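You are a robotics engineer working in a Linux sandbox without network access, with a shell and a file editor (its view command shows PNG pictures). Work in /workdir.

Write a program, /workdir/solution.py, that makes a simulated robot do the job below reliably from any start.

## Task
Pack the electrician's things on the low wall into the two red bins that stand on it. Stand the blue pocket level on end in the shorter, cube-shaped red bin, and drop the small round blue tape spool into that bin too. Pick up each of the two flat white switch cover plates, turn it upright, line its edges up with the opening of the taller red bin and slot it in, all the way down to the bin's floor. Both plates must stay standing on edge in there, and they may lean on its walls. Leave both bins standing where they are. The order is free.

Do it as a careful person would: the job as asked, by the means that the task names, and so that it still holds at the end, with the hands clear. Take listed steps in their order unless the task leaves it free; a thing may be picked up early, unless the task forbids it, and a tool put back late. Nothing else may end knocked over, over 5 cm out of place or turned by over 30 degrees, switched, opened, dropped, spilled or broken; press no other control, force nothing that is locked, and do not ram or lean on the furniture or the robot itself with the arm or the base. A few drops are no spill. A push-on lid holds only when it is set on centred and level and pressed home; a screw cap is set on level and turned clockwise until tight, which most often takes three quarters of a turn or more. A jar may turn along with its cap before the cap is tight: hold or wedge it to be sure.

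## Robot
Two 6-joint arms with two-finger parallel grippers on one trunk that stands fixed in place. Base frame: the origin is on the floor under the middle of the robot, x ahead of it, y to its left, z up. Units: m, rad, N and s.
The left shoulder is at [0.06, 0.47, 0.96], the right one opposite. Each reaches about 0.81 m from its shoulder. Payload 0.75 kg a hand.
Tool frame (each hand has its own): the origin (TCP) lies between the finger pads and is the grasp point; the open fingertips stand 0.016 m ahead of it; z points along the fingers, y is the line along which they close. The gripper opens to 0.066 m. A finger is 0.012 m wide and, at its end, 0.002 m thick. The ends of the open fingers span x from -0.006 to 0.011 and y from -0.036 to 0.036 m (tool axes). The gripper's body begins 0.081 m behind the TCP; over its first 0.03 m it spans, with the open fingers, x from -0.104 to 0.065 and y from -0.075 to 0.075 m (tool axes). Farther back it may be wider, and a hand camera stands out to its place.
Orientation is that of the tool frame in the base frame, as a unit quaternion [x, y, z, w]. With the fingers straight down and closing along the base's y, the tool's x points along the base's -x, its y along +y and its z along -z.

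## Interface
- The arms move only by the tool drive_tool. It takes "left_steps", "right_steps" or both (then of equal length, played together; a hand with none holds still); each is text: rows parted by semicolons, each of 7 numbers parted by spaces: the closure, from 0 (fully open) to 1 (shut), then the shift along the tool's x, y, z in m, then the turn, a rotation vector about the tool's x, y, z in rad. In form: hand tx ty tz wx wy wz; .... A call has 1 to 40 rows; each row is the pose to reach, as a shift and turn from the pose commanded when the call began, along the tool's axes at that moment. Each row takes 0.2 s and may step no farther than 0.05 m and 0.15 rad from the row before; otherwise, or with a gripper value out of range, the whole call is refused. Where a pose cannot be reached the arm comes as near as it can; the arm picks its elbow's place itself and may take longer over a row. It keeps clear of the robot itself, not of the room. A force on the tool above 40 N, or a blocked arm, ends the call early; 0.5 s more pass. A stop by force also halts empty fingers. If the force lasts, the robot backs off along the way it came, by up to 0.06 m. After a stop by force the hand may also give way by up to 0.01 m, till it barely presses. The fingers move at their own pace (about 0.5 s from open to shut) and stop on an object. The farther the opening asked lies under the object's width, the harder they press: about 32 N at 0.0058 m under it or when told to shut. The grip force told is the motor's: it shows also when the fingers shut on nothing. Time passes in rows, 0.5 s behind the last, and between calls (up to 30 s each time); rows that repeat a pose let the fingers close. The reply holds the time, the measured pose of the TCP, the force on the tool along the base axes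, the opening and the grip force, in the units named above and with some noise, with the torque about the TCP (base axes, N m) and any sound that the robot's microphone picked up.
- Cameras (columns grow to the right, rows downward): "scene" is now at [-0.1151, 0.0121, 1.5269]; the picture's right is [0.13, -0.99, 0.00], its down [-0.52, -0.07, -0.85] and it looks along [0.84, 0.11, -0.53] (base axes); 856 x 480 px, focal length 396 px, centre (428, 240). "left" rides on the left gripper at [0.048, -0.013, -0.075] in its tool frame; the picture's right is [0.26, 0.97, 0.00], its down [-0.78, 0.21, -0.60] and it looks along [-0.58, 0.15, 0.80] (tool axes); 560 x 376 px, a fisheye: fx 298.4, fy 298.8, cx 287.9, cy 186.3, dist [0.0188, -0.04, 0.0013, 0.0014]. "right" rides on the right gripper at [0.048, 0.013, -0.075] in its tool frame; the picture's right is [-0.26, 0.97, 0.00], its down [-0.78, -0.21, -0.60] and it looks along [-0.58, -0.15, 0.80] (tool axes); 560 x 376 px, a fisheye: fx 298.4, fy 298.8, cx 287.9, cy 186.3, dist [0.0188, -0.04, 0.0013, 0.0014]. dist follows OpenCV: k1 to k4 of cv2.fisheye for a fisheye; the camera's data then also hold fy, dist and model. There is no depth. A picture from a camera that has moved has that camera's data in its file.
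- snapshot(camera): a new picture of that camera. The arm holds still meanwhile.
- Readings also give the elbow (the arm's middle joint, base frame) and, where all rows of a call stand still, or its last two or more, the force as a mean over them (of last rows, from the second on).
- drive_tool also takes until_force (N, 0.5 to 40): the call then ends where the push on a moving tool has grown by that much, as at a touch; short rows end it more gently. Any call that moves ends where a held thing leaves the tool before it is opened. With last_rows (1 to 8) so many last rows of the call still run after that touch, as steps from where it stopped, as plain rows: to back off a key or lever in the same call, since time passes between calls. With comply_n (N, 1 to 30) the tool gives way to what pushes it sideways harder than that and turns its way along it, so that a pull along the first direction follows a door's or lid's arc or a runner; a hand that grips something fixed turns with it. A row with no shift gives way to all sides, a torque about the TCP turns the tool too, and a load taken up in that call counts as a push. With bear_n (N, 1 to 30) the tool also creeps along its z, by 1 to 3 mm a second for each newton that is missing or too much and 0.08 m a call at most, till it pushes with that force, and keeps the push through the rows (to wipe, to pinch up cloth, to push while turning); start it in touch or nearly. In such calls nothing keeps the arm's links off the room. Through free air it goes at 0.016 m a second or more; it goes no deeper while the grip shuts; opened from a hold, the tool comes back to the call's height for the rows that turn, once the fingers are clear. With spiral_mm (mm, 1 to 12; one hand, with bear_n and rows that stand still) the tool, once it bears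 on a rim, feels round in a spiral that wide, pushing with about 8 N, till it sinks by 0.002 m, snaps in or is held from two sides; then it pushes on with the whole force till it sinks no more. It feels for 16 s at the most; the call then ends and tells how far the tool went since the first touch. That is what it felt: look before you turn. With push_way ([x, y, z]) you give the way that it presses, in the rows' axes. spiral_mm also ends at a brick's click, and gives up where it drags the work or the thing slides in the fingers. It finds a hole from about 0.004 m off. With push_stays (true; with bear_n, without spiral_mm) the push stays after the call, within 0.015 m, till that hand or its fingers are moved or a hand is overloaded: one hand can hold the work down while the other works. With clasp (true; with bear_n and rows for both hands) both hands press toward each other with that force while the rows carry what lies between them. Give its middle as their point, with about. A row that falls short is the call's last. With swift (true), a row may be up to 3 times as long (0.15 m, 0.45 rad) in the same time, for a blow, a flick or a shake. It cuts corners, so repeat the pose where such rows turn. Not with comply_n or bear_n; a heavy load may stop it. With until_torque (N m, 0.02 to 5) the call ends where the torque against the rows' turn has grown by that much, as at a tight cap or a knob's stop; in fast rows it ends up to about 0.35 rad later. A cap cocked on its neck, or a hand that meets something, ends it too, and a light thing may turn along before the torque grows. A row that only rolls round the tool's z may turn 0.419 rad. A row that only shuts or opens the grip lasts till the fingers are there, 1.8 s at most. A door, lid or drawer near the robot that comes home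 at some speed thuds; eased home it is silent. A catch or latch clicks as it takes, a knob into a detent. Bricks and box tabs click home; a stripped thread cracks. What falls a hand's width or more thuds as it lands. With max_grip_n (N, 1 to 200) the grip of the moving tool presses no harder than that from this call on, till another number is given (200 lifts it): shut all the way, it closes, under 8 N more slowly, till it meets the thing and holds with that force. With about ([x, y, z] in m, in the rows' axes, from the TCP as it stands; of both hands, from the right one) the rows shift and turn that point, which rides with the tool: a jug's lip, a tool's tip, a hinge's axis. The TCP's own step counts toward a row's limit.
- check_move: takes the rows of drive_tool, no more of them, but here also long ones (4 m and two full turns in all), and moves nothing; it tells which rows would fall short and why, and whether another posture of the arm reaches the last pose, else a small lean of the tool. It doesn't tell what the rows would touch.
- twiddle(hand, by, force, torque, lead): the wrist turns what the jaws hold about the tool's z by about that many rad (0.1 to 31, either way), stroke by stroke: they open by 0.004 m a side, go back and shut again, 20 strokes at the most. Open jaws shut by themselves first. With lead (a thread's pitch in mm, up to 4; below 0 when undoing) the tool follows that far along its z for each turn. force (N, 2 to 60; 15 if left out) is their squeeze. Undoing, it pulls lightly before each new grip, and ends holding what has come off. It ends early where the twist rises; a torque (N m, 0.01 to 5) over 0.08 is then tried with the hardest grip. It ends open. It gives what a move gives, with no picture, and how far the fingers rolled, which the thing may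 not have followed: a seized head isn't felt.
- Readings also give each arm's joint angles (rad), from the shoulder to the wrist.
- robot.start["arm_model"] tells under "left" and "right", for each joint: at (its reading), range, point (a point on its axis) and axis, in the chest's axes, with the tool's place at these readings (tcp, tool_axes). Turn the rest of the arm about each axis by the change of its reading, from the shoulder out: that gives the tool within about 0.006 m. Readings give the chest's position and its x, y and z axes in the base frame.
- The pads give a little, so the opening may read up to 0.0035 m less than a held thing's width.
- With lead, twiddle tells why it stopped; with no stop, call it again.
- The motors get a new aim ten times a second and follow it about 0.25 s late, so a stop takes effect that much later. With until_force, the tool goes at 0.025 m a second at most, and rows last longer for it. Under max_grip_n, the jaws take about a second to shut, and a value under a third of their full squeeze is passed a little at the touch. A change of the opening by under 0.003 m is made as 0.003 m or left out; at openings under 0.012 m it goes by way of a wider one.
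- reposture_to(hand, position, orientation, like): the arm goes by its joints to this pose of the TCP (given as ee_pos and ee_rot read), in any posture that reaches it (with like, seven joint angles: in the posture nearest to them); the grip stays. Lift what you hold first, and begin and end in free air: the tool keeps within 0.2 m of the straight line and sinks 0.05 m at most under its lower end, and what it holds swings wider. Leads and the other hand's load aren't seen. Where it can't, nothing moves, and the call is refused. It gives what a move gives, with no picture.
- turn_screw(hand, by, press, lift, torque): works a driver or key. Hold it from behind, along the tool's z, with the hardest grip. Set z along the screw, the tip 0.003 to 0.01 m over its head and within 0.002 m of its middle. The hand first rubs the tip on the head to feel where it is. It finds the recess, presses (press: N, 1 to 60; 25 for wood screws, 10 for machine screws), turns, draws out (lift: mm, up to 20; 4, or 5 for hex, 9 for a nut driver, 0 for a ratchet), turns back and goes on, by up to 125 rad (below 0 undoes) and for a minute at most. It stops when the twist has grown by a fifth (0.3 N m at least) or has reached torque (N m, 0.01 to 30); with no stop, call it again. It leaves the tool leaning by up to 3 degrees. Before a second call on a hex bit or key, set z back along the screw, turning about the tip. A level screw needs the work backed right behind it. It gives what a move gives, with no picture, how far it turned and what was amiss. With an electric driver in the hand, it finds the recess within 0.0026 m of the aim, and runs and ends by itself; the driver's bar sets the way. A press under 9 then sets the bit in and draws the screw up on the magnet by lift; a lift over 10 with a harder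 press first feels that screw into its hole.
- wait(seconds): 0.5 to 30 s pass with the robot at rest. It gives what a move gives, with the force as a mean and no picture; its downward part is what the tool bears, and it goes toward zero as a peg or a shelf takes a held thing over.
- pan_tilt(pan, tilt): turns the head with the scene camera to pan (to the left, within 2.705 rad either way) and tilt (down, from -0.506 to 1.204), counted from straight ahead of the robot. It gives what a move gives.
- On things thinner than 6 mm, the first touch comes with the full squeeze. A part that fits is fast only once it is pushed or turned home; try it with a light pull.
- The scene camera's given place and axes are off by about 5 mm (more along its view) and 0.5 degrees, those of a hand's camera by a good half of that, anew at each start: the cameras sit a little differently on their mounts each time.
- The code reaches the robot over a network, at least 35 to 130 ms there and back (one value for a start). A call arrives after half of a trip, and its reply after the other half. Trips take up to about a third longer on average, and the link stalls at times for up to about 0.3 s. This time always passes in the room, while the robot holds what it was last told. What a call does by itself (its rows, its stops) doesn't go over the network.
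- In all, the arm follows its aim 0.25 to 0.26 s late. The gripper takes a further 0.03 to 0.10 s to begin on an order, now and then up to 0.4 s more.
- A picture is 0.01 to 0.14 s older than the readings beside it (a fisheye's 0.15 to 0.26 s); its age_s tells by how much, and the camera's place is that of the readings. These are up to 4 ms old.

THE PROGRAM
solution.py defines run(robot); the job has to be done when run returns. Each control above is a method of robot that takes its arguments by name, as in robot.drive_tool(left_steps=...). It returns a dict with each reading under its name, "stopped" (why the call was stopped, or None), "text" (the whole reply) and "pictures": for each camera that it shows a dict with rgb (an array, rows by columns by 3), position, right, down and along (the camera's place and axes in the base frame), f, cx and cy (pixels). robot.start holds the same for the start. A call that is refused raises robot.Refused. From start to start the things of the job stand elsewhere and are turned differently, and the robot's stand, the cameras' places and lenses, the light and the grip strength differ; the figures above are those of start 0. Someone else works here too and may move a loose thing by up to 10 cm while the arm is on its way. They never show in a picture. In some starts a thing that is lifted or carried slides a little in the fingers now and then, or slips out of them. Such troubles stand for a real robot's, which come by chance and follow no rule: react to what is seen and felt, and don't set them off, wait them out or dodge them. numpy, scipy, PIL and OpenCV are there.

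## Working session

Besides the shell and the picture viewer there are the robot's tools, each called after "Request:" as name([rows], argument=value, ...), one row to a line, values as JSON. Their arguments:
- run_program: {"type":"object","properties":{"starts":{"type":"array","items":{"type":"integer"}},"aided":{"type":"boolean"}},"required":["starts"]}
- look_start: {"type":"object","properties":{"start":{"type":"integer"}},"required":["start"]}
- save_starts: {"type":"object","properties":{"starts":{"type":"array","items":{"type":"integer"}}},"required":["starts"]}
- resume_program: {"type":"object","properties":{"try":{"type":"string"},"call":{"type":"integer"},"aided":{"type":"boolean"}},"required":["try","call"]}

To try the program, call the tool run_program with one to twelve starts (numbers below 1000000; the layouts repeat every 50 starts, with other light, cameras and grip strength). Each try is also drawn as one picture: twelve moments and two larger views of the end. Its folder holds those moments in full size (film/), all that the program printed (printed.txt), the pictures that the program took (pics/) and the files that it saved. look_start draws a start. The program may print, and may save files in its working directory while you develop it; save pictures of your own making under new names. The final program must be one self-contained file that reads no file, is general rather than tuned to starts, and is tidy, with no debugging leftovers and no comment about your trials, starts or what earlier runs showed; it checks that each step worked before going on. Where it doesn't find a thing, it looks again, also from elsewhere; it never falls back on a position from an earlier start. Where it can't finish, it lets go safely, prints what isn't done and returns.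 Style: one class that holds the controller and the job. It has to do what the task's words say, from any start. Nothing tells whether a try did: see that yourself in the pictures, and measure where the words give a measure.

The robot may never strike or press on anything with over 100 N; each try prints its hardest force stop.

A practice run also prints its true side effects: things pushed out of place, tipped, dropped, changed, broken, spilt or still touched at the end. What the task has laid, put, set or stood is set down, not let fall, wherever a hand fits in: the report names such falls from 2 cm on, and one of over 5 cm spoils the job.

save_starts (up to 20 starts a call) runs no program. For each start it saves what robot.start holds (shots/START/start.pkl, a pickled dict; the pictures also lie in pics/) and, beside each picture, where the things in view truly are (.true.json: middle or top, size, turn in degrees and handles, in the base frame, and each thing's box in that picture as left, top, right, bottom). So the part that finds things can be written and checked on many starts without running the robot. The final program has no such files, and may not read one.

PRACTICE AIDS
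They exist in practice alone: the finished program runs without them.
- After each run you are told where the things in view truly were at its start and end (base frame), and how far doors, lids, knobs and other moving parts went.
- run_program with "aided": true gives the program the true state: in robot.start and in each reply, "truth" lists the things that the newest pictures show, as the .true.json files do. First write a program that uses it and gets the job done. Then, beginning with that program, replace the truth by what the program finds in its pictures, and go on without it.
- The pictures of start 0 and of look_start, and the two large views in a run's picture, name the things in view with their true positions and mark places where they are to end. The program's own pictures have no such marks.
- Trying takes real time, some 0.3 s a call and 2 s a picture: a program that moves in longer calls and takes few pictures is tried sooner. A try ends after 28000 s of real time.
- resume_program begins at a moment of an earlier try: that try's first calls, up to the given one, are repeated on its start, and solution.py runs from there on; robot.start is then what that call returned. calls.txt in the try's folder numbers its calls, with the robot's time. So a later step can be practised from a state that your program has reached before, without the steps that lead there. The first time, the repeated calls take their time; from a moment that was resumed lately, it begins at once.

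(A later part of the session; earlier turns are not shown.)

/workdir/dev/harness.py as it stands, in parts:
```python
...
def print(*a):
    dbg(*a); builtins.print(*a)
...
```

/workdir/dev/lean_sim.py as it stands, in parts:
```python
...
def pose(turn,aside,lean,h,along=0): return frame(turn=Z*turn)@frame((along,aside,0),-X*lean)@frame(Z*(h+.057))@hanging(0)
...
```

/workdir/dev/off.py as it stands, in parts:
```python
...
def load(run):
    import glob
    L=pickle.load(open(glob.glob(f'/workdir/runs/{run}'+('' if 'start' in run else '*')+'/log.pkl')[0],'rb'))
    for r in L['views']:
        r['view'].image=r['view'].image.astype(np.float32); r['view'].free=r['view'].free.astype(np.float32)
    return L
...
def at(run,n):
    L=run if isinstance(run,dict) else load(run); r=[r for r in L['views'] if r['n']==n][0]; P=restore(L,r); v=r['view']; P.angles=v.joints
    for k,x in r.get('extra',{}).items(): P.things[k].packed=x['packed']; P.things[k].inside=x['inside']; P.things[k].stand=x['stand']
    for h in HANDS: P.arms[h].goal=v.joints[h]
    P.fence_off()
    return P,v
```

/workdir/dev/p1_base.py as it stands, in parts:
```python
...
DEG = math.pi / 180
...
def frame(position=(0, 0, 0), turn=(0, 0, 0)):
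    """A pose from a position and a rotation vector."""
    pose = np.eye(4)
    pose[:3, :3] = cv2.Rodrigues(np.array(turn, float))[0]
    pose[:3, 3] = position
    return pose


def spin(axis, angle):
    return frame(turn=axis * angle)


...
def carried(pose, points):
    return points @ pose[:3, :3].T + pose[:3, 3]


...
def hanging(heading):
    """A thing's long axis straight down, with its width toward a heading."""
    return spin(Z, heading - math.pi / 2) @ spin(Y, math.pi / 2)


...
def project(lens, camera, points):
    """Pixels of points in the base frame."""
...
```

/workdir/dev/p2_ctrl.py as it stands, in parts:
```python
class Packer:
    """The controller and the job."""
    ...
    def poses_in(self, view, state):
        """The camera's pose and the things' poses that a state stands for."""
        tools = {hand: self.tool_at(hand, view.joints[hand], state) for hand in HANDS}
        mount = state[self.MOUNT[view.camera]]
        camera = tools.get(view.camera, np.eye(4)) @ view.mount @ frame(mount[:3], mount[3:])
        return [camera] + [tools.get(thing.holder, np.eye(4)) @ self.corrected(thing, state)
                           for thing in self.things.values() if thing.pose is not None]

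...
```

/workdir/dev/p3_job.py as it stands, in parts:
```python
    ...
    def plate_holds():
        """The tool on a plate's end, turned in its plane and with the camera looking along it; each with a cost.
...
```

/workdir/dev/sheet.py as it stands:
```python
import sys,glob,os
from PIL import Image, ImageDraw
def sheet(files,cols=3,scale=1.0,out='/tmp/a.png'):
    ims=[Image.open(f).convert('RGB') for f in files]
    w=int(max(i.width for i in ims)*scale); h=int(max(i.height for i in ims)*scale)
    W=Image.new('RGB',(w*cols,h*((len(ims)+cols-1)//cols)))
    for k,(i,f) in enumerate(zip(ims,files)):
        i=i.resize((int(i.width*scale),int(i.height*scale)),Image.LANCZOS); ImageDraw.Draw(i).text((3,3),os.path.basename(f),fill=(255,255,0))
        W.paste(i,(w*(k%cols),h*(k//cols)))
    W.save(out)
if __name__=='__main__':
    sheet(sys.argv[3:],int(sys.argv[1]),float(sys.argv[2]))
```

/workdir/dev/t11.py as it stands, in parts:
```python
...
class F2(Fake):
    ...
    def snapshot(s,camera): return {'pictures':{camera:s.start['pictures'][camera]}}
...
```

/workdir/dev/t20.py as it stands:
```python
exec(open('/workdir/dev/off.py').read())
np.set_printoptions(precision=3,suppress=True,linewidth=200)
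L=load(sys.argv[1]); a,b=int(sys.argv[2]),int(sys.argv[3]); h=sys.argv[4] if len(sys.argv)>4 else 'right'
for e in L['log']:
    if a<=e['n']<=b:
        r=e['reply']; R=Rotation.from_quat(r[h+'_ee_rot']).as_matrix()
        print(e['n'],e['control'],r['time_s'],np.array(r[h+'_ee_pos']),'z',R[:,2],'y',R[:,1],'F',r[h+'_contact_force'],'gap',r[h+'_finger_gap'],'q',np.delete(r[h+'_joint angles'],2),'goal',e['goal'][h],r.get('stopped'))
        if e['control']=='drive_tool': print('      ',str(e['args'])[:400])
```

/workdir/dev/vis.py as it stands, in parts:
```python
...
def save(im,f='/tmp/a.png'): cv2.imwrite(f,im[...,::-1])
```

```bash
cd /workdir/dev; cat t36.py; python t36.py 025 026 027 028 | cut -c1-170
```

```text
exec(open('off.py').read())
import glob,re
np.set_printoptions(precision=0,suppress=True,linewidth=200)
F=[]
for run in sorted(sum([glob.glob(f'../runs/{a}*') for a in sys.argv[1:]],[])):
    try: L=pickle.load(open(run+'/log.pkl','rb'))
    except Exception: continue
    P=Packer(Fake(L['start'])); txt=open(run+'/debug.txt').read()
    for e in L['log']:
        for h in HANDS:
            r=e['reply']
            if h+'_joint angles' in r and (h+'_steps' in e['args']): F.append((r[h+'_joint angles'][3]-P.arms[h].crook,np.linalg.norm(r[h+'_contact_force'])))
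    V=L['views']
    for i,r in enumerate(V):
        if i==0 or 'extra' not in r: continue
        for name in ('first plate','second plate'):
            x=r['extra'][name]
            if x['packed'] and not V[i-1]['extra'][name]['packed'] and V[i-1]['things'][name][1]:
                # release pose by estimate
                rel=[e for e in L['log'] if e['held']['right'] and e['reply']['time_s']<r['reading']['time_s']]
                e=rel[-2]; P=restore(L,r); P.reading=e['reply']; q=P.read_joints('right')
                k=i
                grip=V[i-1]['things'][name][0]; P2=restore(L,V[i-1]); v=V[i-1]['view']; v.image=v.image.astype(np.float32); v.free=v.free.astype(np.float32); P2.angles=v.joints
                res=P2.fit(v); grip=P2.corrected(P2.things[name],res.state); tall=P2.corrected(P2.tall,res.state)
                turn,aside,lean=x['stand']; s=np.sign(lean)
                T=spin(Z,-turn)@inverse(tall)@P2.tool_at('right',q,res.state)@grip
                foot=carried(T,X*.057); low=min(carried(T,np.array([[.057,.035,0],[.057,-.035,0]]))[:,2])+.0635
                j=next((j for j in range(i,len(V)) if f'TRUTH v{V[j]["n"]} ' in txt),None)
                if j is None: continue
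                tl=truthlist(V[j]['view']); b=[k for k in tl if k['name']=='tall parts bin' and 'centre' in k][0]
                B=frame(b['centre'],Z*(heading_of(tall[:3,0])+wrapped(b['yaw']*DEG-heading_of(tall[:3,0]),math.pi)+turn))
                out=['(%.0f,%.0f)'%tuple(carried(inverse(B),np.array(k['centre']))[1:]*[s*1e3,1e3]) for k in tl if 'plate' in k['name'] and k['centre'][2]>.9]
                second=all(r['extra'][n]['packed'] for n in ('first plate','second plate'))
                print(run[8:].ljust(12),'2nd' if second else '1st','S' if abs(math.sin(turn))>.9 else 'L' if abs(math.sin(turn))<.1 else 'D','plan foot %3.0f lean %2.0f | rel foot %5.1f lean %4.1f skew %4.1f inplane %4.1f low %4.1f | '%(aside*s*1e3,abs(lean)/DEG,foot[1]*s*1e3,-math.asin(T[1,0])*s/DEG,wrapped(heading_of(T[:3,1]),math.pi)/DEG,math.asin(T[0,0])/DEG,low*1e3),*out)
F=np.array(F)
for a in np.arange(.1,1,.1):
    m=(F[:,0]>=a)&(F[:,0]<a+.1)
    if m.any(): print('bend %.1f n %d median %.0f p95 %.0f max %.0f'%(a,m.sum(),np.median(F[m,1]),np.percentile(F[m,1],95),F[m,1].max()))
025_start17  1st L plan foot  -2 lean  6 | rel foot   1.3 lean  6.3 skew  0.0 inplane -0.4 low  2.8 |  (17,-9)
025_start17  2nd L plan foot  -8 lean  8 | rel foot  -3.8 lean  7.7 skew -0.2 inplane -0.4 low  7.4 |  (18,-8) (12,-8)
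025_start18  1st L plan foot   2 lean  6 | rel foot   5.2 lean  6.9 skew  0.0 inplane  0.2 low 25.4 |  (21,-8)
025_start18  2nd L plan foot  -6 lean  5 | rel foot  -5.6 lean  5.3 skew -0.2 inplane  0.2 low  7.0 |  (21,-8) (14,-8)
025_start20  1st L plan foot   2 lean  8 | rel foot   9.7 lean  8.3 skew  0.9 inplane  0.1 low 36.3 |  (29,-6)
025_start20  2nd L plan foot -10 lean  6 | rel foot  -5.7 lean  6.9 skew -0.1 inplane -0.6 low  9.9 |  (28,-6) (11,-9)
025_start22  1st L plan foot   2 lean  8 | rel foot   6.1 lean  8.5 skew -0.1 inplane -0.5 low 39.8 |  (17,-9)
025_start22  2nd L plan foot -10 lean 12 | rel foot  -3.7 lean 12.2 skew  0.2 inplane -0.5 low 31.6 |  (17,-9) (7,-10)
025_start25  1st L plan foot   2 lean  6 | rel foot   5.3 lean  6.5 skew -0.2 inplane  0.4 low 25.8 |  (19,-8)
025_start25  2nd L plan foot -10 lean  6 | rel foot  -7.3 lean  6.4 skew  0.0 inplane  0.1 low 11.5 |  (20,-8) (13,-9)
025_start28  1st S plan foot   7 lean  8 | rel foot  12.0 lean  8.2 skew -0.2 inplane  0.1 low 39.3 |  (25,-8)
025_start28  2nd S plan foot   3 lean  8 | rel foot   6.6 lean  8.4 skew  0.1 inplane  0.1 low 31.6 |  (25,-8) (17,-8)
025_start29  1st S plan foot   7 lean  8 | rel foot  12.4 lean  7.9 skew  0.1 inplane -0.1 low 38.7 |  (26,-8)
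025_start78  1st S plan foot   7 lean  6 | rel foot   9.3 lean  6.8 skew  0.0 inplane  0.1 low 31.0 |  (27,-7)
026_start29  1st S plan foot   7 lean  6 | rel foot  11.9 lean  6.1 skew  0.1 inplane -0.0 low 29.5 |  (28,-7)
026_start29  2nd S plan foot  -5 lean  6 | rel foot  -3.1 lean  6.4 skew -0.0 inplane -0.0 low 15.9 |  (28,-7) (-1,-6)
026_start50  1st L plan foot   2 lean  6 | rel foot   2.9 lean  6.9 skew -0.3 inplane -0.3 low 24.1 |  (16,-9)
026_start50  2nd L plan foot -10 lean  6 | rel foot -12.5 lean  7.2 skew  0.2 inplane -0.4 low  4.9 |  (17,-9) (10,-9)
026_start53  1st L plan foot   2 lean  6 | rel foot   4.6 lean  6.6 skew -0.1 inplane  0.2 low 16.9 |  (8,-6)
026_start53  2nd L plan foot  -2 lean  6 | rel foot   1.7 lean  6.4 skew  0.3 inplane  0.2 low 18.2 |  (-8,-6) (22,-8)
026_start54  1st L plan foot   2 lean  6 | rel foot   3.8 lean  6.5 skew -0.2 inplane  0.2 low 18.7 |  (21,-8)
026_start54  2nd L plan foot  -4 lean  8 | rel foot  -2.4 lean  8.0 skew  0.4 inplane  0.6 low 12.9 |  (20,-8) (13,-8)
026_start68  1st L plan foot   2 lean  6 | rel foot   4.3 lean  6.6 skew  0.1 inplane  0.3 low 24.3 |  (23,-7)
026_start68  2nd L plan foot -10 lean  6 | rel foot -11.6 lean  6.9 skew -0.0 inplane  0.1 low  3.6 |  (23,-7) (11,-9)
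026_start70  1st L plan foot   2 lean  8 | rel foot   6.9 lean  8.1 skew  0.1 inplane -0.3 low 29.8 |  (22,-7)
026_start70  2nd L plan foot  -8 lean  6 | rel foot  -4.4 lean  6.1 skew -0.2 inplane -0.4 low 14.5 |  (22,-7) (13,-8)
026_start77  1st L plan foot   2 lean  8 | rel foot   7.8 lean  7.8 skew  0.0 inplane  0.1 low 39.4 |  (30,-6)
026_start77  2nd L plan foot  -8 lean  5 | rel foot  -4.5 lean  4.9 skew  0.0 inplane  0.1 low 15.8 |  (30,-6) (14,-8)
026_start78  1st S plan foot   7 lean  6 | rel foot   9.2 lean  7.0 skew  0.0 inplane  0.4 low 33.6 |  (24,-8)
026_start78  2nd S plan foot  -1 lean  8 | rel foot   2.1 lean  8.6 skew -0.0 inplane  0.2 low 31.6 |  (24,-8) (18,-8)
027_start101 1st L plan foot   2 lean 10 | rel foot   7.4 lean 10.1 skew -0.2 inplane -0.4 low 29.3 |  (25,-7)
027_start101 2nd L plan foot  -2 lean  8 | rel foot   0.0 lean  8.3 skew  0.4 inplane -0.1 low 12.7 |  (25,-7) (19,-7)
027_start102 1st L plan foot   2 lean  6 | rel foot   3.1 lean  6.8 skew  0.0 inplane -0.0 low 16.4 |  (18,-8)
027_start102 2nd L plan foot  -6 lean  6 | rel foot  -6.1 lean  6.7 skew  0.1 inplane -0.1 low  2.1 |  (19,-8) (12,-8)
027_start105 1st S plan foot   7 lean  6 | rel foot  10.5 lean  6.2 skew -0.1 inplane  0.2 low 17.9 |  (28,-7)
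027_start105 2nd S plan foot   1 lean  5 | rel foot   0.2 lean  5.1 skew  0.1 inplane -0.3 low  0.3 |  (-28,-7) (23,-9)
027_start106 1st L plan foot   2 lean  6 | rel foot   3.3 lean  6.7 skew -0.0 inplane -0.1 low 25.2 |  (16,-10)
027_start106 2nd L plan foot -10 lean  6 | rel foot  -9.4 lean  6.8 skew  0.2 inplane  0.0 low  7.4 |  (16,-9) (9,-9)
027_start107 1st L plan foot   2 lean  6 | rel foot   5.1 lean  6.2 skew -0.1 inplane -0.4 low 13.8 |  (22,-7)
027_start107 2nd L plan foot  -6 lean  6 | rel foot  -6.5 lean  6.8 skew -0.2 inplane -0.2 low  7.3 |  (22,-8) (13,-8)
027_start109 1st L plan foot   2 lean  6 | rel foot   3.9 lean  6.5 skew  0.0 inplane -0.3 low 12.1 |  (19,-8)
027_start109 2nd L plan foot -10 lean  6 | rel foot  -9.0 lean  6.5 skew -0.6 inplane  0.1 low  0.8 |  (19,-8) (12,-9)
027_start110 1st L plan foot   2 lean  6 | rel foot   4.4 lean  7.0 skew  0.4 inplane -0.1 low 32.8 |  (21,-8)
027_start110 2nd L plan foot -10 lean  6 | rel foot  -8.8 lean  6.6 skew  0.3 inplane -0.5 low -0.3 |  (21,-8) (11,-9)
027_start111 1st L plan foot   2 lean  6 | rel foot   6.8 lean  6.5 skew  0.0 inplane -0.2 low 31.2 |  (24,-7)
027_start111 2nd L plan foot  -8 lean  5 | rel foot  -6.1 lean  5.2 skew  0.2 inplane -0.3 low 10.8 |  (24,-7) (12,-8)
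027_start112 1st S plan foot   7 lean  6 | rel foot  11.4 lean  6.3 skew -0.1 inplane  0.1 low 32.4 |  (24,-8)
027_start112 2nd S plan foot  -3 lean  6 | rel foot   0.4 lean  6.4 skew  0.2 inplane  0.2 low 18.1 |  (25,-8) (17,-8)
027_start127 1st L plan foot   2 lean  8 | rel foot   8.5 lean  7.8 skew  0.3 inplane  0.4 low 39.8 |  (27,-6)
027_start127 2nd L plan foot  -8 lean  5 | rel foot  -6.4 lean  4.7 skew  0.2 inplane -0.6 low  8.0 |  (-28,-6) (12,-11)
028_start109 1st L plan foot   2 lean  6 | rel foot   4.1 lean  6.8 skew -0.2 inplane  0.3 low 25.7 |  (20,-8)
028_start109 2nd L plan foot -10 lean  6 | rel foot -11.0 lean  6.9 skew  0.2 inplane  0.3 low  7.7 |  (20,-8) (8,-10)
028_start113 1st L plan foot   2 lean  6 | rel foot   2.4 lean  7.1 skew  0.0 inplane  0.0 low 19.3 |  (22,-8)
028_start113 2nd L plan foot  -8 lean  8 | rel foot  -6.8 lean  8.2 skew -0.1 inplane  0.1 low 11.9 |  (22,-8) (13,-8)
028_start114 1st S plan foot   7 lean  8 | rel foot  11.3 lean  8.0 skew -0.2 inplane -0.1 low 30.6 |  (31,-7)
028_start114 2nd S plan foot  -3 lean  6 | rel foot   0.3 lean  6.5 skew -0.1 inplane  0.2 low 24.9 |  (31,-7) (18,-8)
028_start115 1st L plan foot   2 lean  6 | rel foot   2.6 lean  6.9 skew  0.2 inplane -0.3 low 18.8 |  (-2,-17)
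028_start115 2nd L plan foot  12 lean  5 | rel foot  14.5 lean  5.5 skew  0.0 inplane -0.2 low 30.0 |  (-2,-17) (-1,-9)
028_start116 1st L plan foot   2 lean  6 | rel foot   4.9 lean  6.4 skew -0.2 inplane -0.3 low 12.1 |  (10,-6)
028_start116 2nd L plan foot   0 lean  5 | rel foot   1.8 lean  4.9 skew -0.2 inplane  0.1 low  6.1 |  (-11,-6) (20,-8)
028_start119 1st L plan foot   2 lean  6 | rel foot   2.7 lean  6.7 skew -0.1 inplane -0.0 low 15.1 |  (21,-8)
028_start119 2nd L plan foot  -6 lean  6 | rel foot  -6.5 lean  6.7 skew -0.1 inplane  0.0 low  6.0 |  (21,-8) (15,-8)
028_start121 1st L plan foot   2 lean  6 | rel foot   6.0 lean  6.2 skew -0.1 inplane  0.5 low 23.4 |  (21,-8)
028_start121 2nd L plan foot -10 lean  6 | rel foot  -9.2 lean  6.5 skew  0.1 inplane  0.4 low  0.2 |  (21,-8) (12,-8)
028_start22  1st L plan foot   2 lean  8 | rel foot   3.9 lean  8.6 skew -0.2 inplane -0.4 low 24.7 |  (17,-9)
028_start22  2nd L plan foot  -8 lean  8 | rel foot  -8.2 lean  8.4 skew -0.2 inplane -0.2 low 12.6 |  (17,-9) (11,-9)
028_start23  1st L plan foot   2 lean  6 | rel foot   2.0 lean  6.8 skew  0.6 inplane  0.6 low 18.6 |  (18,-8)
028_start23  2nd L plan foot -10 lean  8 | rel foot -10.1 lean  8.1 skew  0.3 inplane -0.1 low  2.3 |  (18,-9) (12,-9)
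028_start27  1st L plan foot   2 lean  6 | rel foot   8.2 lean  6.1 skew  0.1 inplane  0.3 low 39.9 |  (-2,-17)
028_start27  2nd L plan foot  12 lean  6 | rel foot  17.4 lean  6.2 skew -0.1 inplane  0.2 low 40.3 |  (-5,-15) (2,-15)
bend 0.2 n 8 median 31 p95 36 max 36
bend 0.3 n 22 median 28 p95 35 max 35
bend 0.4 n 94 median 30 p95 36 max 38
bend 0.5 n 314 median 22 p95 34 max 39
bend 0.6 n 353 median 19 p95 34 max 37
bend 0.7 n 181 median 18 p95 30 max 33
bend 0.8 n 208 median 15 p95 29 max 31
bend 0.9 n 309 median 10 p95 26 max 30
```

```bash
cd /workdir/dev; python t20.py 028_start109 69 78 left | cut -c1-150; R=../runs/028_start109; python sheet.py 2 1.0 $R/v16_left.jpg $R/v17_left.jpg; python t20.py 023_start22 121 128 left | grep -v steps| cut -c1-150
```

```text
70 drive_tool 77.3 [ 0.544 -0.027  0.89 ] z [ 0.445 -0.418 -0.792] y [0.727 0.685 0.047] F [-22.6, 23.5, -0.9] gap 0.066 q [ 0.808  0.927  0.792 -0.04
       {'left_steps': '0.00000 0.00002 0.00079 0.00217 -0.00484 0.00003 -0.00604; 0.00000 0.00003 0.00071 0.00724 -0.00658 -0.00008 -0.00705; 0.00000 
71 wait 78.3 [ 0.544 -0.028  0.89 ] z [ 0.445 -0.418 -0.792] y [0.727 0.685 0.047] F [-19.5, 22.0, -0.7] gap 0.066 q [ 0.808  0.927  0.791 -0.047  0.7
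73 drive_tool 81.1 [ 0.544 -0.029  0.891] z [ 0.443 -0.422 -0.791] y [0.727 0.685 0.041] F [12.1, -13.0, 2.8] gap 0.041 q [ 0.808  0.929  0.785 -0.042
       {'left_steps': '1.00000 0.00000 0.00000 0.00000 0.00000 0.00000 0.00000; 1.00000 0.00000 0.00000 0.00000 0.00000 0.00000 0.00000; 1.00000 0.000
74 wait 82.7 [ 0.544 -0.029  0.891] z [ 0.443 -0.421 -0.791] y [0.728 0.684 0.043] F [4.1, -4.1, 0.0] gap 0.0407 q [ 0.808  0.929  0.787 -0.044  0.768
75 drive_tool 84.6 [ 0.523 -0.006  0.925] z [ 0.44  -0.416 -0.796] y [0.727 0.685 0.044] F [21.4, -21.8, -0.6] gap 0.0407 q [ 0.81   0.752  1.002 -0.0
       {'left_steps': '1.00000 -0.00929 0.00055 -0.01330 -0.00048 -0.02110 -0.00034; 1.00000 -0.00907 0.00050 -0.02012 -0.00032 -0.02054 0.00002; 1.00
76 drive_tool 85.9 [ 0.522 -0.007  0.925] z [ 0.441 -0.415 -0.796] y [0.725 0.687 0.044] F [14.9, -15.1, -3.5] gap 0.0657 q [ 0.812  0.75   1.002 -0.0
       {'left_steps': '0.00000 0.00000 0.00000 0.00000 0.00000 0.00000 0.00000; 0.00000 0.00000 0.00000 0.00000 0.00000 0.00000 0.00000; 0.00000 0.000
77 reposture_to 87.4 [0.526 0.368 1.082] z [ 0.323 -0.035 -0.946] y [0.392 0.915 0.1  ] F [19.3, -4.6, 7.2] gap 0.0657 q [ 0.232  0.187  1.292 -0.042 
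78 reposture_to 88.8 [0.272 0.554 1.165] z [-0.02   0.04  -0.999] y [0.004 0.999 0.04 ] F [11.6, 2.2, 9.5] gap 0.0657 q [-0.34  -0.372  1.59  -0.047  
121 wait 135.1 [ 0.566 -0.008  0.893] z [ 0.425 -0.444 -0.789] y [ 0.654  0.753 -0.072] F [-22.7, 21.5, -1.3] gap 0.066 q [0.747 0.929 0.782 0.052 0.7
123 drive_tool 138.3 [ 0.566 -0.009  0.894] z [ 0.43  -0.446 -0.785] y [ 0.654  0.753 -0.07 ] F [2.7, -1.4, -0.5] gap 0.0408 q [0.747 0.929 0.78  0.04
124 drive_tool 139.9 [0.545 0.013 0.93 ] z [ 0.426 -0.443 -0.789] y [ 0.653  0.754 -0.07 ] F [22.8, -21.0, 1.3] gap 0.0408 q [0.745 0.752 0.99  0.054 
125 drive_tool 141.3 [0.545 0.013 0.931] z [ 0.423 -0.447 -0.788] y [ 0.653  0.753 -0.077] F [22.4, -20.6, -0.2] gap 0.0656 q [0.744 0.749 0.991 0.065
126 reposture_to 142.3 [0.544 0.013 0.983] z [ 0.421 -0.453 -0.786] y [ 0.665  0.744 -0.072] F [-3.1, 1.9, -8.9] gap 0.0656 q [0.742 0.721 0.869 0.061
127 reposture_to 143.8 [0.52  0.371 1.109] z [ 0.318 -0.122 -0.94 ] y [ 0.345  0.939 -0.006] F [18.5, -4.7, 7.9] gap 0.0656 q [ 0.187  0.164  1.239  0
128 reposture_to 145.2 [0.272 0.54  1.162] z [ 0.032 -0.05  -0.998] y [-0.001  0.999 -0.05 ] F [9.4, 4.0, 9.5] gap 0.0656 q [-0.368 -0.396  1.62   0.0
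```

View /tmp/a.png

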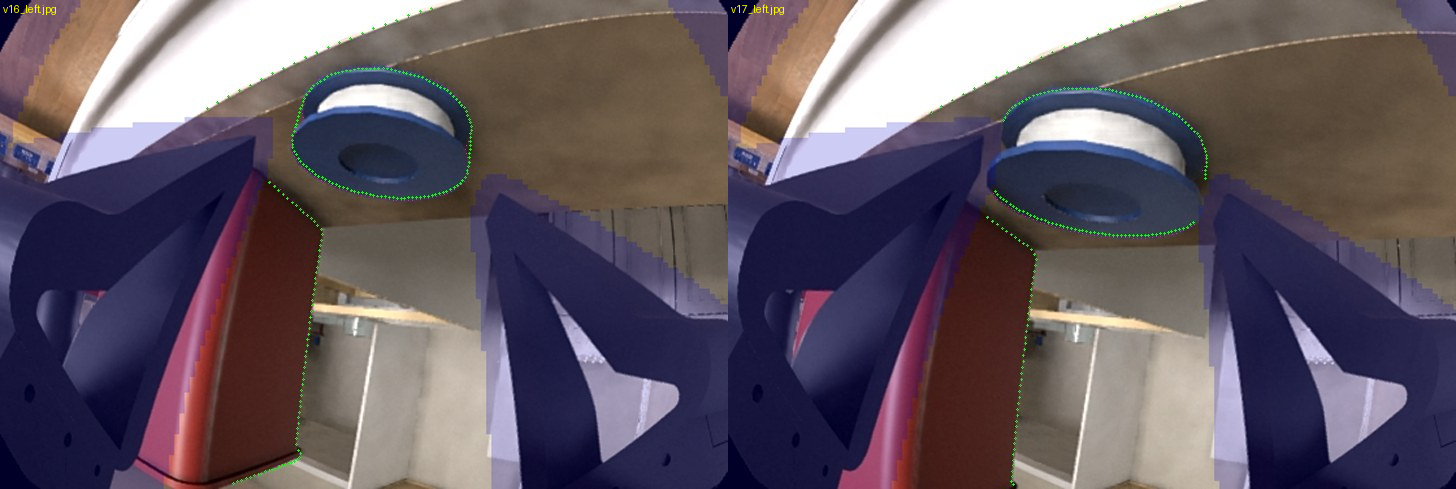

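```bash
cd /workdir/dev; grep -h -A1 "gap 0.000 -> 0.0[345]" ../runs/02[1-8]*/debug.txt | grep -o "gap 0.000 -> 0.0[345].*" | awk '$4>0.034{printf "%.3f\n",$4}' | sort | uniq -c | tr '\n' ';'; python - <<'E'
exec(open('off.py').read())
from PIL import Image
ims=[]
for run,n in (('028_start27',54),('028_start115',38),('028_start115',66)):
    P,v=at(run,n); cam=P.poses_in(v,P.state)[0]
    pl=[p for p in P.plates if p.packed][0]; turn,aside,lean=pl.stand
    im=np.clip(255*(v.image/255)**.6,0,255).astype(np.uint8).copy()
    T=P.tall.pose@spin(Z,turn); s=np.sign(lean)
    a=project(v.lens,cam,carried(T,np.array([[0,s*.047,.0675]])))[0]; cv2.circle(im,tuple(int(x) for x in a),4,(0,255,0),-1)
    c=project(v.lens,cam,carried(T,np.array([[0,0,.0675]])))[0].astype(int)
    ims.append(cv2.resize(np.pad(im,((130,130),(130,130),(0,0)))[c[1]:c[1]+260,c[0]:c[0]+260],None,fx=1.7,fy=1.7))
Image.fromarray(np.hstack(ims)).save('/tmp/a.png')
E
wc -l lean*.py; cat lean4.py
```

```text
      2 0.038;     27 0.040;    103 0.041;      3 0.050;      3 0.051;  16 lean2.py
  17 lean3.py
  28 lean4.py
  33 lean_sim.py
  94 total
exec(open('lean_sim.py').read().split("if __name__")[0])
rng=np.random.default_rng(0)
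m,d=make(.195,.01)
def first(sk,a,l,h,n=40):
    r=[]
    for _ in range(n):
        mujoco.mj_resetData(m,d); e=rng.normal(size=10)
        lean,p,R=drop(m,d,0,pose((sk+1.5*e[0])*DEG,(a+1.3*e[1])*1e-3,(l+1.*e[2])*DEG,max(.5,h+e[3])*1e-3,e[4]*1e-3*(sk==0)),1.0); r.append(lean)
    r=np.array(r); return '%2.0f/%2.0f'%(100*np.mean(r>28),100*np.mean(r<4))
def second(sk,a,s,l,h,n=30):
    r=[]
    for _ in range(n):
        mujoco.mj_resetData(m,d); e=rng.normal(size=10)
        top=.0375 if sk==0 else .0425; a1=(a+e[0])*1e-3; l1=math.asin((top-a1)/.114)
        setp(d,0,pose(sk*DEG,a1,l1,.001)); mujoco.mj_step(m,d,100)
        drop(m,d,1,pose((sk+1.5*e[5])*DEG,a1-(s+1.5*e[6])*1e-3,(l+1.*e[7])*DEG,max(.5,h+e[8])*1e-3,e[9]*1e-3*(sk==0)),1.2)
        r.append([result(d,0)[0],result(d,1)[0]])
    r=np.array(r); return '%2.0f/%2.0f'%(100*np.mean(r.max(1)>28),100*np.mean(r[:,1]<4))
H=(2,11,16,23,30,38)
if sys.argv[1]=='1':
  for sk,off in ((0,0),(90,5)):
    for a in (-2,0,2,4):
      print(sk,'a',a,' || '.join(' '.join(first(sk,a+off,l,h) for h in H) for l in (5,8)))
else:
  for sk,off in ((0,0),(90,5)):
   for a in (0,3):
    for s in (5,7,9,11):
      print(sk,'a',a,'s',s,' || '.join(' '.join(second(sk,a+off,s,l,h) for h in (2,6,16,30)) for l in (5,8)))
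```

View /tmp/a.png

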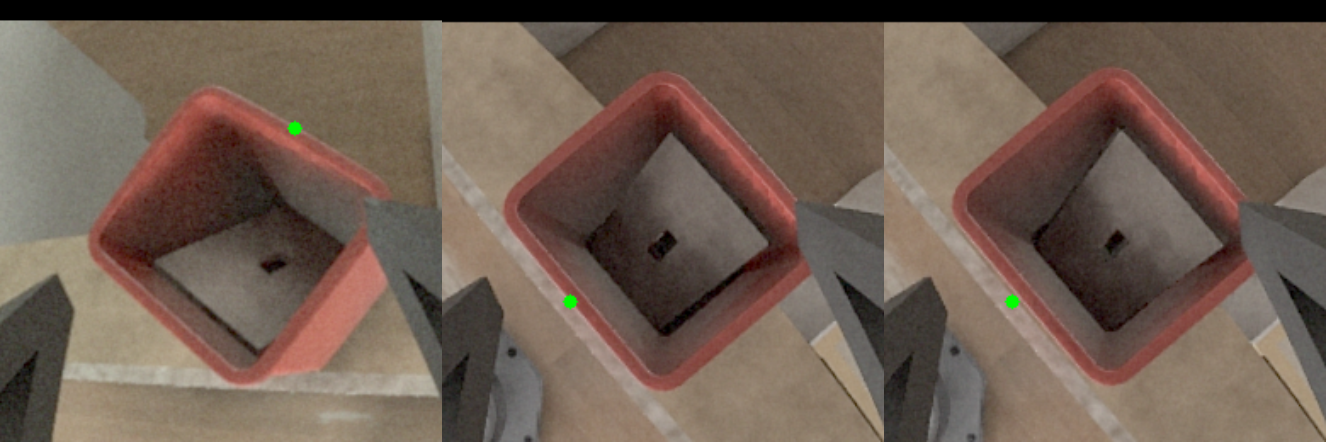

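```bash
cd /workdir/dev; cat lean_sim.py; for r in 028_start115 028_start116 026_start53 028_start27; do grep -h "PLAN tall" ../runs/$r/debug.txt | head -2 | tail -1| cut -c1-200;  grep -h -A2 "release right" ../runs/$r/debug.txt | head -3 | cut -c1-200; done
```

```text
exec(open('/workdir/dev/off.py').read())
import mujoco
def make(mu,tc=0.008):
    walls=''
    for ax,half in ((0,.049),(1,.044)):
        for s in (-1,1):
            tilt=math.atan(.005/.131); c=half-.003-.0025+.005
            if ax==0: walls+=f'<geom type="box" size=".005 .06 .07" pos="{s*c} 0 .0655" euler="0 {s*tilt} 0"/>'
            else: walls+=f'<geom type="box" size=".06 .005 .07" pos="0 {s*c} .0655" euler="{-s*tilt} 0 0"/>'
    pl=''.join(f'<body pos="{k} 1 0.003"><freejoint/><geom type="box" size=".057 .035 .00275" mass=".025"/></body>' for k in range(2))
    m=mujoco.MjModel.from_xml_string(f'<mujoco><compiler angle="radian"/><option timestep="0.002" cone="elliptic" impratio="10"/><default><geom friction="{mu} .005 .0001" solref="{tc} 1"/></default><worldbody><geom type="plane" size="3 3 1"/>{walls}{pl}</worldbody></mujoco>')
    return m,mujoco.MjData(m)
def pose(turn,aside,lean,h,along=0): return frame(turn=Z*turn)@frame((along,aside,0),-X*lean)@frame(Z*(h+.057))@hanging(0)
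def setp(d,k,T):
    q=Rotation.from_matrix(T[:3,:3]).as_quat(); d.qpos[7*k:7*k+7]=[*T[:3,3],q[3],*q[:3]]; d.qvel[6*k:6*k+6]=0
def result(d,k):
    R=d.xmat[k+1].reshape(3,3); return math.degrees(math.asin(abs(R[2,2]))), d.xpos[k+1].copy(), R
def drop(m,d,k,T,t=1.2):
    setp(d,k,T); mujoco.mj_step(m,d,int(t/.002)); return result(d,k)
if __name__=='__main__':
    cases=[(0,-6,8,16,'21/17'),(0,-12,12,19,'slid'),(12,-6,8,8.6,'slid'),(0,-6,8,7.7,'21/17'),(24,0,8,25,'13'),(24,-6,12,38,'13/25')]
    rng=np.random.default_rng(0)
    for tc in (.004,.01,.02):
      for mu in (.15,.2,.25,.3,.35,.4,.5):
        m,d=make(mu,tc); out=[]
        for sk,a,l,h,exp in cases:
            r=[]
            for n in range(5):
                mujoco.mj_resetData(m,d); e=rng.normal(size=3)*(n>0)
                lean,p,R=drop(m,d,0,pose((sk+e[0])*DEG,(a+e[1])*1e-3,(l+.5*e[2])*DEG,h*1e-3)); r.append('%2.0f'%lean)
            out.append(' '.join(r))
        print(tc,mu,' | '.join(out))
    print([c[4] for c in cases])
  PLAN tall bin 0.1s ('cl 0.0016', array([0.46, 0.4 , 0.94, 0.45, 1.26, 1.94]), (array([0.   , 0.012, 0.087]), 0.03, 16), 'hold 30')
   release right at [ 0.5729 -0.1271  1.0058] err [ 1.3  0.6 -4.1] 0.5° F [-28.7, -15.9, -8.8] gap 0.0044
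   c181 gap 0.013 -> 0.0135
   c184 gap 0.066 -> 0.0657
  PLAN tall bin 0.8s ('cl 0.0050', array([ 0.59,  0.37,  0.94, -0.05,  1.09, -2.96]), (array([ 0.   , -0.   , -0.087]), 0.006, 16), 'hold 24')
   release right at [ 0.5752 -0.1091  0.9994] err [ 0.4  1.3 -2.8] 0.1° F [3.2, 4.6, 5.2] gap 0.0043
   c259 gap 0.013 -> 0.0132
   c262 gap 0.066 -> 0.0660
  PLAN tall bin 0.6s ('cl 0.0030', array([ 0.83,  0.21,  1.38, -0.69,  0.69, -2.33]), (array([ 0.   , -0.002,  0.113]), 0.016, 32), 'hold 29')
   release right at [ 0.5795 -0.1039  1.0053] err [ 1.  -0.8  1.1] 0.3° F [-4.3, -4.9, 0.9] gap 0.0044
   c231 gap 0.013 -> 0.0135
   c234 gap 0.066 -> 0.0659
  PLAN tall bin 0.1s ('cl 0.0030', array([0.56, 0.58, 0.83, 0.54, 0.76, 2.63]), (array([ 0.   , -0.012, -0.113]), 0.038, 8), 'hold 53')
   release right at [ 0.5846 -0.0327  1.0243] err [ 1.  -0.6  2.5] 0.6° F [3.2, 1.6, 5.9] gap 0.0044
   c219 gap 0.013 -> 0.0132
   c222 gap 0.066 -> 0.0656
```

```bash
cd /workdir/dev; cat > lean5.py <<'E'
exec(open('/workdir/dev/off.py').read())
import mujoco
def make(mu,tau,padtc=.01,mass=.025):
    walls=''
    for ax,half in ((0,.049),(1,.044)):
        for s in (-1,1):
            tilt=math.atan(.005/.131); c=half-.003-.0025+.005
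            if ax==0: walls+=f'<geom type="box" size=".005 .06 .066" pos="{s*c} 0 .0655" euler="0 {s*tilt} 0"/>'
            else: walls+=f'<geom type="box" size=".06 .005 .066" pos="0 {s*c} .0655" euler="{-s*tilt} 0 0"/>'
    fing=''.join(f'<body><joint name="f{k}" type="slide" axis="0 {s} 0" damping="{11000*tau}" armature=".2"/><geom contype="2" conaffinity="0" priority="1" type="box" size=".006 .001 .012" pos=".003 {s*.001} .004" mass=".05" friction="1 .01 .0001" condim="4" solref="{padtc} 1" solimp=".95 .99 .001"/></body>' for k,s in enumerate((-1,1)))
    x=f'''<mujoco><compiler angle="radian"/><option timestep="0.002" cone="elliptic" impratio="10" integrator="implicitfast"/><default><geom friction="{mu} .005 .0001" solref=".01 1"/></default><worldbody><geom type="plane" size="3 3 1"/>{walls}
    <body><freejoint/><geom conaffinity="3" type="box" size=".057 .035 .00275" mass="{mass}"/></body>
    <body name="h" gravcomp="1"><inertial pos="0 0 0" mass="1000" diaginertia="100 100 100"/><freejoint/>{fing}</body></worldbody>
    <actuator><position joint="f0" kp="11000"/><position joint="f1" kp="11000"/></actuator></mujoco>'''
    m=mujoco.MjModel.from_xml_string(x); return m,mujoco.MjData(m)
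def pose(turn,aside,lean,h,along=0): return frame(turn=Z*turn)@frame((along,aside,0),-X*lean)@frame(Z*(h+.057))@hanging(0)
def q7(T):
    q=Rotation.from_matrix(T[:3,:3]).as_quat(); return [*T[:3,3],q[3],*q[:3]]
HOLDS=[h for c,h in Packer.plate_holds()]
def trial(m,d,rng,a,l,h,k,side=0.,err=0.,turn=0,gap=.013):
    mujoco.mj_resetData(m,d); e=rng.normal(size=10)
    T=pose(turn+e[0]*DEG,(a+1.3*e[1])*1e-3,(l+.5*e[2])*DEG,max(.5,h+e[3])*1e-3,e[4]*1e-3*(turn==0))
    H=T@HOLDS[k]; d.qpos[:7]=q7(T); d.qpos[7:14]=q7(H); d.qpos[14:16]=.0027; way=spin(Z,turn)[:3,1]
    def run(t,vel=None,target=None):
        for i in range(int(t/.002)):
            d.qvel[6:12]=0
            if vel is not None: d.qvel[6:9]=vel
            if target is not None: d.ctrl[:]=np.minimum(d.ctrl+.066*.002,target)
            mujoco.mj_step(m,d)
    run(.1); run(.6,target=gap/2)
    kick=err*e[5]
    run(.2,Z*.02+way*(side+kick)*1e-3/.2); run(.2,Z*.06+way*(side*.5-kick*.5)*1e-3/.2); run(.3,Z*.06); run(.6)
    R=d.xmat[1].reshape(3,3); up=R[:,0]*np.sign(R[2,0])
    return math.degrees(math.asin(up@way))
def stats(m,d,n,*a,**k):
    rng=np.random.default_rng(1); r=np.array([trial(m,d,rng,*a,**k) for _ in range(n)])
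    return '%2.0f/%2.0f/%2.0f'%(100*np.mean(r>28),100*np.mean(r<4),100*np.mean(r<-28))
if __name__=='__main__':
    print('skid fwd / not fwd / skid back;  drops 8 13 19 25 32 40')
    for tau in (.01,.04):
        m,d=make(.195,tau)
        for k in (2,3,6):
            for l in (6.5,9):
                print('tau',tau,'hold',k,'lean',l,' '.join(stats(m,d,20,4,l,h,k,err=2.5) for h in (8,13,19,25,32,40)),flush=True)
E
time python lean5.py
```

```text
skid fwd / not fwd / skid back;  drops 8 13 19 25 32 40
tau 0.01 hold 2 lean 6.5  0/ 0/ 0  0/ 0/ 0  0/ 0/ 0  0/ 0/ 0  0/ 0/ 0  0/ 0/ 0
tau 0.01 hold 2 lean 9  0/ 0/ 0  0/ 0/ 0  0/ 0/ 0  0/ 0/ 0  0/ 0/ 0  0/ 0/ 0
tau 0.01 hold 3 lean 6.5  0/ 0/ 0  0/ 0/ 0  0/ 0/ 0  0/ 0/ 0  0/ 0/ 0  0/ 0/ 0
tau 0.01 hold 3 lean 9  0/ 0/ 0  0/ 0/ 0  0/ 0/ 0  0/ 0/ 0  0/ 0/ 0  0/ 0/ 0
tau 0.01 hold 6 lean 6.5  0/ 0/ 0  0/ 0/ 0  0/ 0/ 0  0/ 0/ 0  0/ 0/ 0  0/ 0/ 0
tau 0.01 hold 6 lean 9  0/ 0/ 0  0/ 0/ 0  0/ 0/ 0  0/ 0/ 0  0/ 0/ 0  0/ 0/ 0
tau 0.04 hold 2 lean 6.5  0/ 0/ 0  0/ 0/ 0  0/ 0/ 0  0/ 0/ 0  0/ 0/ 0  0/ 0/ 0
tau 0.04 hold 2 lean 9  0/ 0/ 0  0/ 0/ 0  0/ 0/ 0  0/ 0/ 0  0/ 5/ 5  0/ 5/ 5
tau 0.04 hold 3 lean 6.5  0/ 5/ 0  0/ 5/ 0  0/ 0/ 0  0/ 0/ 0  0/ 0/ 0  0/ 0/ 0
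tau 0.04 hold 3 lean 9  0/ 0/ 0  0/ 0/ 0  0/ 0/ 0  0/ 0/ 0  0/10/ 0  0/15/15
tau 0.04 hold 6 lean 6.5  0/ 0/ 0  0/ 5/ 0  0/ 0/ 0  0/ 0/ 0  0/ 0/ 0  0/ 0/ 0
tau 0.04 hold 6 lean 9  0/ 0/ 0  0/ 0/ 0  0/ 0/ 0  0/ 0/ 0  0/ 0/ 0  0/ 0/ 0
real	0m17.543s
user	0m17.388s
sys	0m0.117s
```

```bash
cd /workdir/dev; for r in 028_start115 028_start116 026_start53 028_start27; do grep -m1 -A1 "release right" ../runs/$r/debug.txt | tail -1; done; sed -n 124,134p ../runs/028_start115/calls.txt | cut -c1-140; cat > rel.py <<'E'
import pickle,numpy as np
def show(robot,tag):
    r=robot.snapshot(camera='right'); t=r['truth']; t=t if isinstance(t,list) else t['things']
    b=[k for k in t if k['name']=='tall parts bin' and 'centre' in k]
    print(tag,np.round(r['right_ee_pos'],4),r['right_finger_gap'],[(k['centre'],k.get('yaw')) for k in t if 'plate' in k['name'] and k['centre'][2]>.9],b and b[0]['centre'])
def run(robot):
    L=pickle.load(open(f'/workdir/runs/{RUN}/log.pkl','rb'))
    show(robot,'before')
    for e in [e for e in L['log'] if e['n']>CALL][:3]:
        getattr(robot,e['control'])(**e['args']); show(robot,'after %d'%e['n'])
E
```

```text
   c181 gap 0.013 -> 0.0135
   c259 gap 0.013 -> 0.0132
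   c231 gap 0.013 -> 0.0135
   c219 gap 0.013 -> 0.0132
124 148.8 s snapshot
125 150.4 s drive_tool
126 151.4 s wait
127 151.5 s snapshot
128 153.2 s drive_tool
129 154.3 s wait
130 154.4 s snapshot
131 156.5 s drive_tool
132 158.3 s drive_tool
133 159.4 s wait
134 159.4 s snapshot
```

```bash
cd /workdir/dev; cp ../solution.py /tmp/sol_keep.py; (echo 'RUN,CALL="028_start115",180'; cat rel.py) > ../solution.py; grep -n "gap 0.013" ../runs/028_start{115,116,27}/debug.txt ../runs/026_start53/debug.txt; grep -n -A1 "release right" ../runs/028_start115/debug.txt | cut -c1-120
```

```text
../runs/028_start115/debug.txt:67:   c181 gap 0.013 -> 0.0135
../runs/028_start115/debug.txt:112:   c293 gap 0.013 -> 0.0135
../runs/028_start116/debug.txt:92:   c259 gap 0.013 -> 0.0132
../runs/028_start116/debug.txt:148:   c404 gap 0.013 -> 0.0132
../runs/028_start27/debug.txt:87:   c219 gap 0.013 -> 0.0132
../runs/028_start27/debug.txt:119:   c303 gap 0.013 -> 0.0132
../runs/026_start53/debug.txt:84:   c231 gap 0.013 -> 0.0135
../runs/026_start53/debug.txt:113:   c304 gap 0.013 -> 0.0135
66:   release right at [ 0.5729 -0.1271  1.0058] err [ 1.3  0.6 -4.1] 0.5° F [-28.7, -15.9, -8.8] gap 0.0044
67-   c181 gap 0.013 -> 0.0135
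--
111:   release right at [ 0.5652 -0.1305  1.0176] err [-0.7 -0.9  0.2] 0.4° F [-0.6, -2.1, 4.1] gap 0.0044
112-   c293 gap 0.013 -> 0.0135
```

Request:
resume_program(try="028_start115", call=180, aided=true)

```text
start 115: the program crashed; ended at 211 s after 1 calls; force stops 0; side effects: switch cover is still touched; picture: runs/029_start115/film.png
truly, at the start (base frame, m): pocket level middle [0.572, 0.197, 0.883], turned -88.0 degrees; thread tape spool middle [0.596, 0.027, 0.878], turned -145.0 degrees; switch cover plate middle [0.557, -0.323, 0.875], turned -2.0 degrees; switch cover plate middle [0.56, -0.447, 0.875], turned -90.0 degrees; tall parts bin middle [0.589, -0.13, 0.939], turned -90.0 degrees
truly, at the end (base frame, m): pocket level middle [0.57, 0.34, 0.961], turned 60.0 degrees; thread tape spool middle [0.596, 0.383, 0.882], turned -50.0 degrees; switch cover plate middle [0.579, -0.13, 0.95], turned -3.0 degrees; switch cover plate middle [0.56, -0.447, 0.875], turned -90.0 degrees; tall parts bin middle [0.589, -0.13, 0.939], turned -90.0 degrees; shed door key middle [0.531, 0.619, 0.873], turned to -0.0 degrees (shut -22.0, open 22.0); key bunch middle [0.57, 0.557, 0.879], turned -90.0 degrees; side door key middle [0.57, 0.639, 0.873], turned to 0.0 degrees (shut -22.0, open 22.0); parts bin middle [0.588, 0.367, 0.919], turned 2.0 degrees; front door key middle [0.609, 0.619, 0.873], turned to 0.0 degrees (shut -22.0, open 22.0)
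truly, parts that move: shed door key turns from -22 (shut) to 22 (open) degrees: -0 at the start, -0 to -0 on the way, -0 at the end; side door key turns from -22 (shut) to 22 (open) degrees: 0 at the start, 0 to 0 on the way, 0 at the end; front door key turns from -22 (shut) to 22 (open) degrees: 0 at the start, 0 to 0 on the way, 0 at the end
Traceback (most recent call last):
  File "solution.py", line 9, in run
    show(robot,'before')
    ~~~~^^^^^^^^^^^^^^^^
  File "solution.py", line 6, in show
    print(tag,np.round(r['right_ee_pos'],4),r['right_finger_gap'],[(k['centre'],k.get('yaw')) for k in t if 'plate' in k['name'] and k['centre'][2]>.9],b and b[0]['centre'])
                       ~^^^^^^^^^^^^^^^^
KeyError: 'right_ee_pos'
```

```bash
cd /workdir/dev; sed -i "s/np.round(r\['right_ee_pos'\],4),r\['right_finger_gap'\],//; s/getattr(robot,e\['control'\])(\*\*e\['args'\]); show(robot,'after %d'%e\['n'\])/r=getattr(robot,e['control'])(**e['args']); show(robot,'after %d %s'%(e['n'],r['right_ee_pos']))/" rel.py; (echo 'RUN,CALL="028_start115",180'; cat rel.py) > ../solution.py
```

```text
(no output)
```

Request:
resume_program(try="028_start115", call=180, aided=true)

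```text
start 115: the program ran to its end; ended at 217 s after 7 calls; force stops 0; side effects: none; picture: runs/030_start115/film.png
truly, at the start (base frame, m): pocket level middle [0.572, 0.197, 0.883], turned -88.0 degrees; thread tape spool middle [0.596, 0.027, 0.878], turned -145.0 degrees; switch cover plate middle [0.557, -0.323, 0.875], turned -2.0 degrees; switch cover plate middle [0.56, -0.447, 0.875], turned -90.0 degrees; tall parts bin middle [0.589, -0.13, 0.939], turned -90.0 degrees
truly, at the end (base frame, m): pocket level middle [0.57, 0.34, 0.961], turned 60.0 degrees; parts bin top [0.588, 0.367, 0.876], turned 2.0 degrees; switch cover plate middle [0.581, -0.128, 0.933], turned 172.0 degrees; tall parts bin top [0.589, -0.13, 0.876], turned -90.0 degrees; switch cover plate middle [0.56, -0.447, 0.875], turned -90.0 degrees; tall parts bin middle [0.589, -0.13, 0.939], turned -90.0 degrees; shed door key middle [0.531, 0.619, 0.873], turned to -0.0 degrees (shut -22.0, open 22.0); key bunch middle [0.57, 0.557, 0.879], turned -90.0 degrees; side door key middle [0.57, 0.639, 0.873], turned to 0.0 degrees (shut -22.0, open 22.0); parts bin middle [0.588, 0.367, 0.919], turned 2.0 degrees; front door key middle [0.609, 0.619, 0.873], turned to 0.0 degrees (shut -22.0, open 22.0)
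truly, parts that move: shed door key turns from -22 (shut) to 22 (open) degrees: -0 at the start, -0 to -0 on the way, -0 at the end; side door key turns from -22 (shut) to 22 (open) degrees: 0 at the start, 0 to 0 on the way, 0 at the end; front door key turns from -22 (shut) to 22 (open) degrees: 0 at the start, 0 to 0 on the way, 0 at the end
before [([0.579, -0.13, 0.95], -3.0)] [0.589, -0.13, 0.939]
after 181 [0.571, -0.1252, 0.9994] [([0.58, -0.128, 0.933], -1.0)] [0.589, -0.13, 0.939]
after 182 [0.5715, -0.1221, 1.0569] [([0.581, -0.128, 0.933], 172.0)] [0.589, -0.13, 0.939]
after 183 [0.539, -0.1436, 1.0678] [([0.581, -0.128, 0.933], 172.0)] [0.589, -0.13, 0.939]
```

```bash
cd /workdir/dev; cat > lean6.py <<'E'
exec(open('/workdir/dev/lean5.py').read().split("def trial")[0])
def trial(m,d,rng,a,l,h,k,v=0.,vz=0.,side=0.,err=2.,turn=0,gap=.013,rate=.066,ret=False):
    mujoco.mj_resetData(m,d); e=rng.normal(size=10); way=spin(Z,turn)[:3,1]
    late=rng.uniform(.03,.1); pre=.1
    T=pose(turn+1.5*e[0]*DEG,(a+1.5*e[1])*1e-3,(l+.8*e[2])*DEG,max(.5,h+e[3])*1e-3,e[4]*1e-3*(turn==0))
    vel=way*v+Z*vz
    T=frame(-vel*(pre+.065+.05))@T
    H=T@HOLDS[k]; d.qpos[:7]=q7(T); d.qpos[7:14]=q7(H); d.qpos[14:16]=.0027
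    d.qvel[:3]=vel
    def run(t,vel=None,target=None):
        for i in range(int(t/.002)):
            d.qvel[6:12]=0
            if vel is not None: d.qvel[6:9]=vel
            if target is not None: d.ctrl[:]=np.minimum(d.ctrl+rate*.002,target)
            mujoco.mj_step(m,d)
    run(pre+late,vel); run(.28-late,vel,gap/2); run(.4,target=gap/2)
    kick=err*e[5]
    run(.2,Z*.02+way*(side+kick)*1e-3/.2); run(.2,Z*.06+way*(side*.5-kick*.5)*1e-3/.2); run(.2,Z*.06); run(.5)
    R=d.xmat[1].reshape(3,3); up=R[:,0]*np.sign(R[2,0])
    return math.degrees(math.asin(up@way)),(d.xpos[1]-up*.057)@way*1e3-a
def stats(m,d,n,*a,**k):
    rng=np.random.default_rng(1); r,f=np.array([trial(m,d,rng,*a,**k) for _ in range(n)]).T; ok=(r>4)&(r<28)
    return '%2.0f/%2.0f/%2.0f(%+3.0f,%1.0f)'%(100*np.mean(r>28),100*np.mean(r<4),100*np.mean(r<-28),f[ok].mean() if ok.any() else 0,f[ok].std() if ok.any() else 0)
if __name__=='__main__':
    print('skid fwd / not fwd / skid back;  drops 13 19 25 32 40')
    for tau,rate,tc in ((.02,.066,.01),(.045,.066,.01),(.045,.033,.01),(.01,.033,.01),(.01,.02,.01),(.045,.066,.02),(.02,.066,.02),(.02,.033,.02),(.08,.066,.01)):
        m,d=make(.195,tau,tc)
        print(tau,rate,tc,' '.join(stats(m,d,30,4,6.5,h,k,rate=rate) for h,k in ((13,2),(19,2),(25,3),(32,3),(40,6))),flush=True)
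E
time python lean6.py
```

```text
skid fwd / not fwd / skid back;  drops 13 19 25 32 40
0.02 0.066 0.01  0/ 0/ 0( +2,1)  0/ 0/ 0( +3,1)  0/ 0/ 0( +4,1)  0/ 0/ 0( +5,1)  0/ 0/ 0( +6,1)
0.045 0.066 0.01  0/ 0/ 0( +2,1)  0/ 0/ 0( +3,1)  0/ 0/ 0( +4,1)  0/ 0/ 0( +5,1)  0/ 0/ 0( +6,1)
0.045 0.033 0.01  0/ 0/ 0( +3,1)  0/87/60( +3,1)  0/10/ 3( +5,1)  0/10/ 3( +6,1)  0/93/10( +6,0)
0.01 0.033 0.01  0/ 0/ 0( +2,1)  0/20/ 7( +3,1)  0/37/37( +4,1)  0/37/37( +5,1)  0/ 3/ 3( +6,1)
0.01 0.02 0.01  0/ 0/ 0( +3,1)  0/ 7/ 3( +4,1)  0/ 7/ 7( +4,1)  0/ 7/ 7( +5,1)  0/ 3/ 3( +6,1)
0.045 0.066 0.02  0/ 0/ 0( +3,1)  0/ 0/ 0( +4,1)  0/ 0/ 0( +6,1)  0/ 0/ 0( +7,1)  0/ 0/ 0( +8,1)
0.02 0.066 0.02  0/ 0/ 0( +2,1)  0/ 0/ 0( +3,1)  0/ 0/ 0( +5,1)  0/ 0/ 0( +6,1)  0/ 0/ 0( +7,1)
0.02 0.033 0.02  0/ 0/ 0( +3,1)  0/ 0/ 0( +4,1)  0/ 0/ 0( +6,1)  0/ 0/ 0( +7,1)  0/ 3/ 0( +8,1)
0.08 0.066 0.01  0/ 0/ 0( +2,1)  0/17/10( +3,1)  0/ 0/ 0( +5,1)  0/ 0/ 0( +6,1)  0/10/ 7( +8,1)
real	0m14.683s
user	0m14.714s
sys	0m0.089s
```

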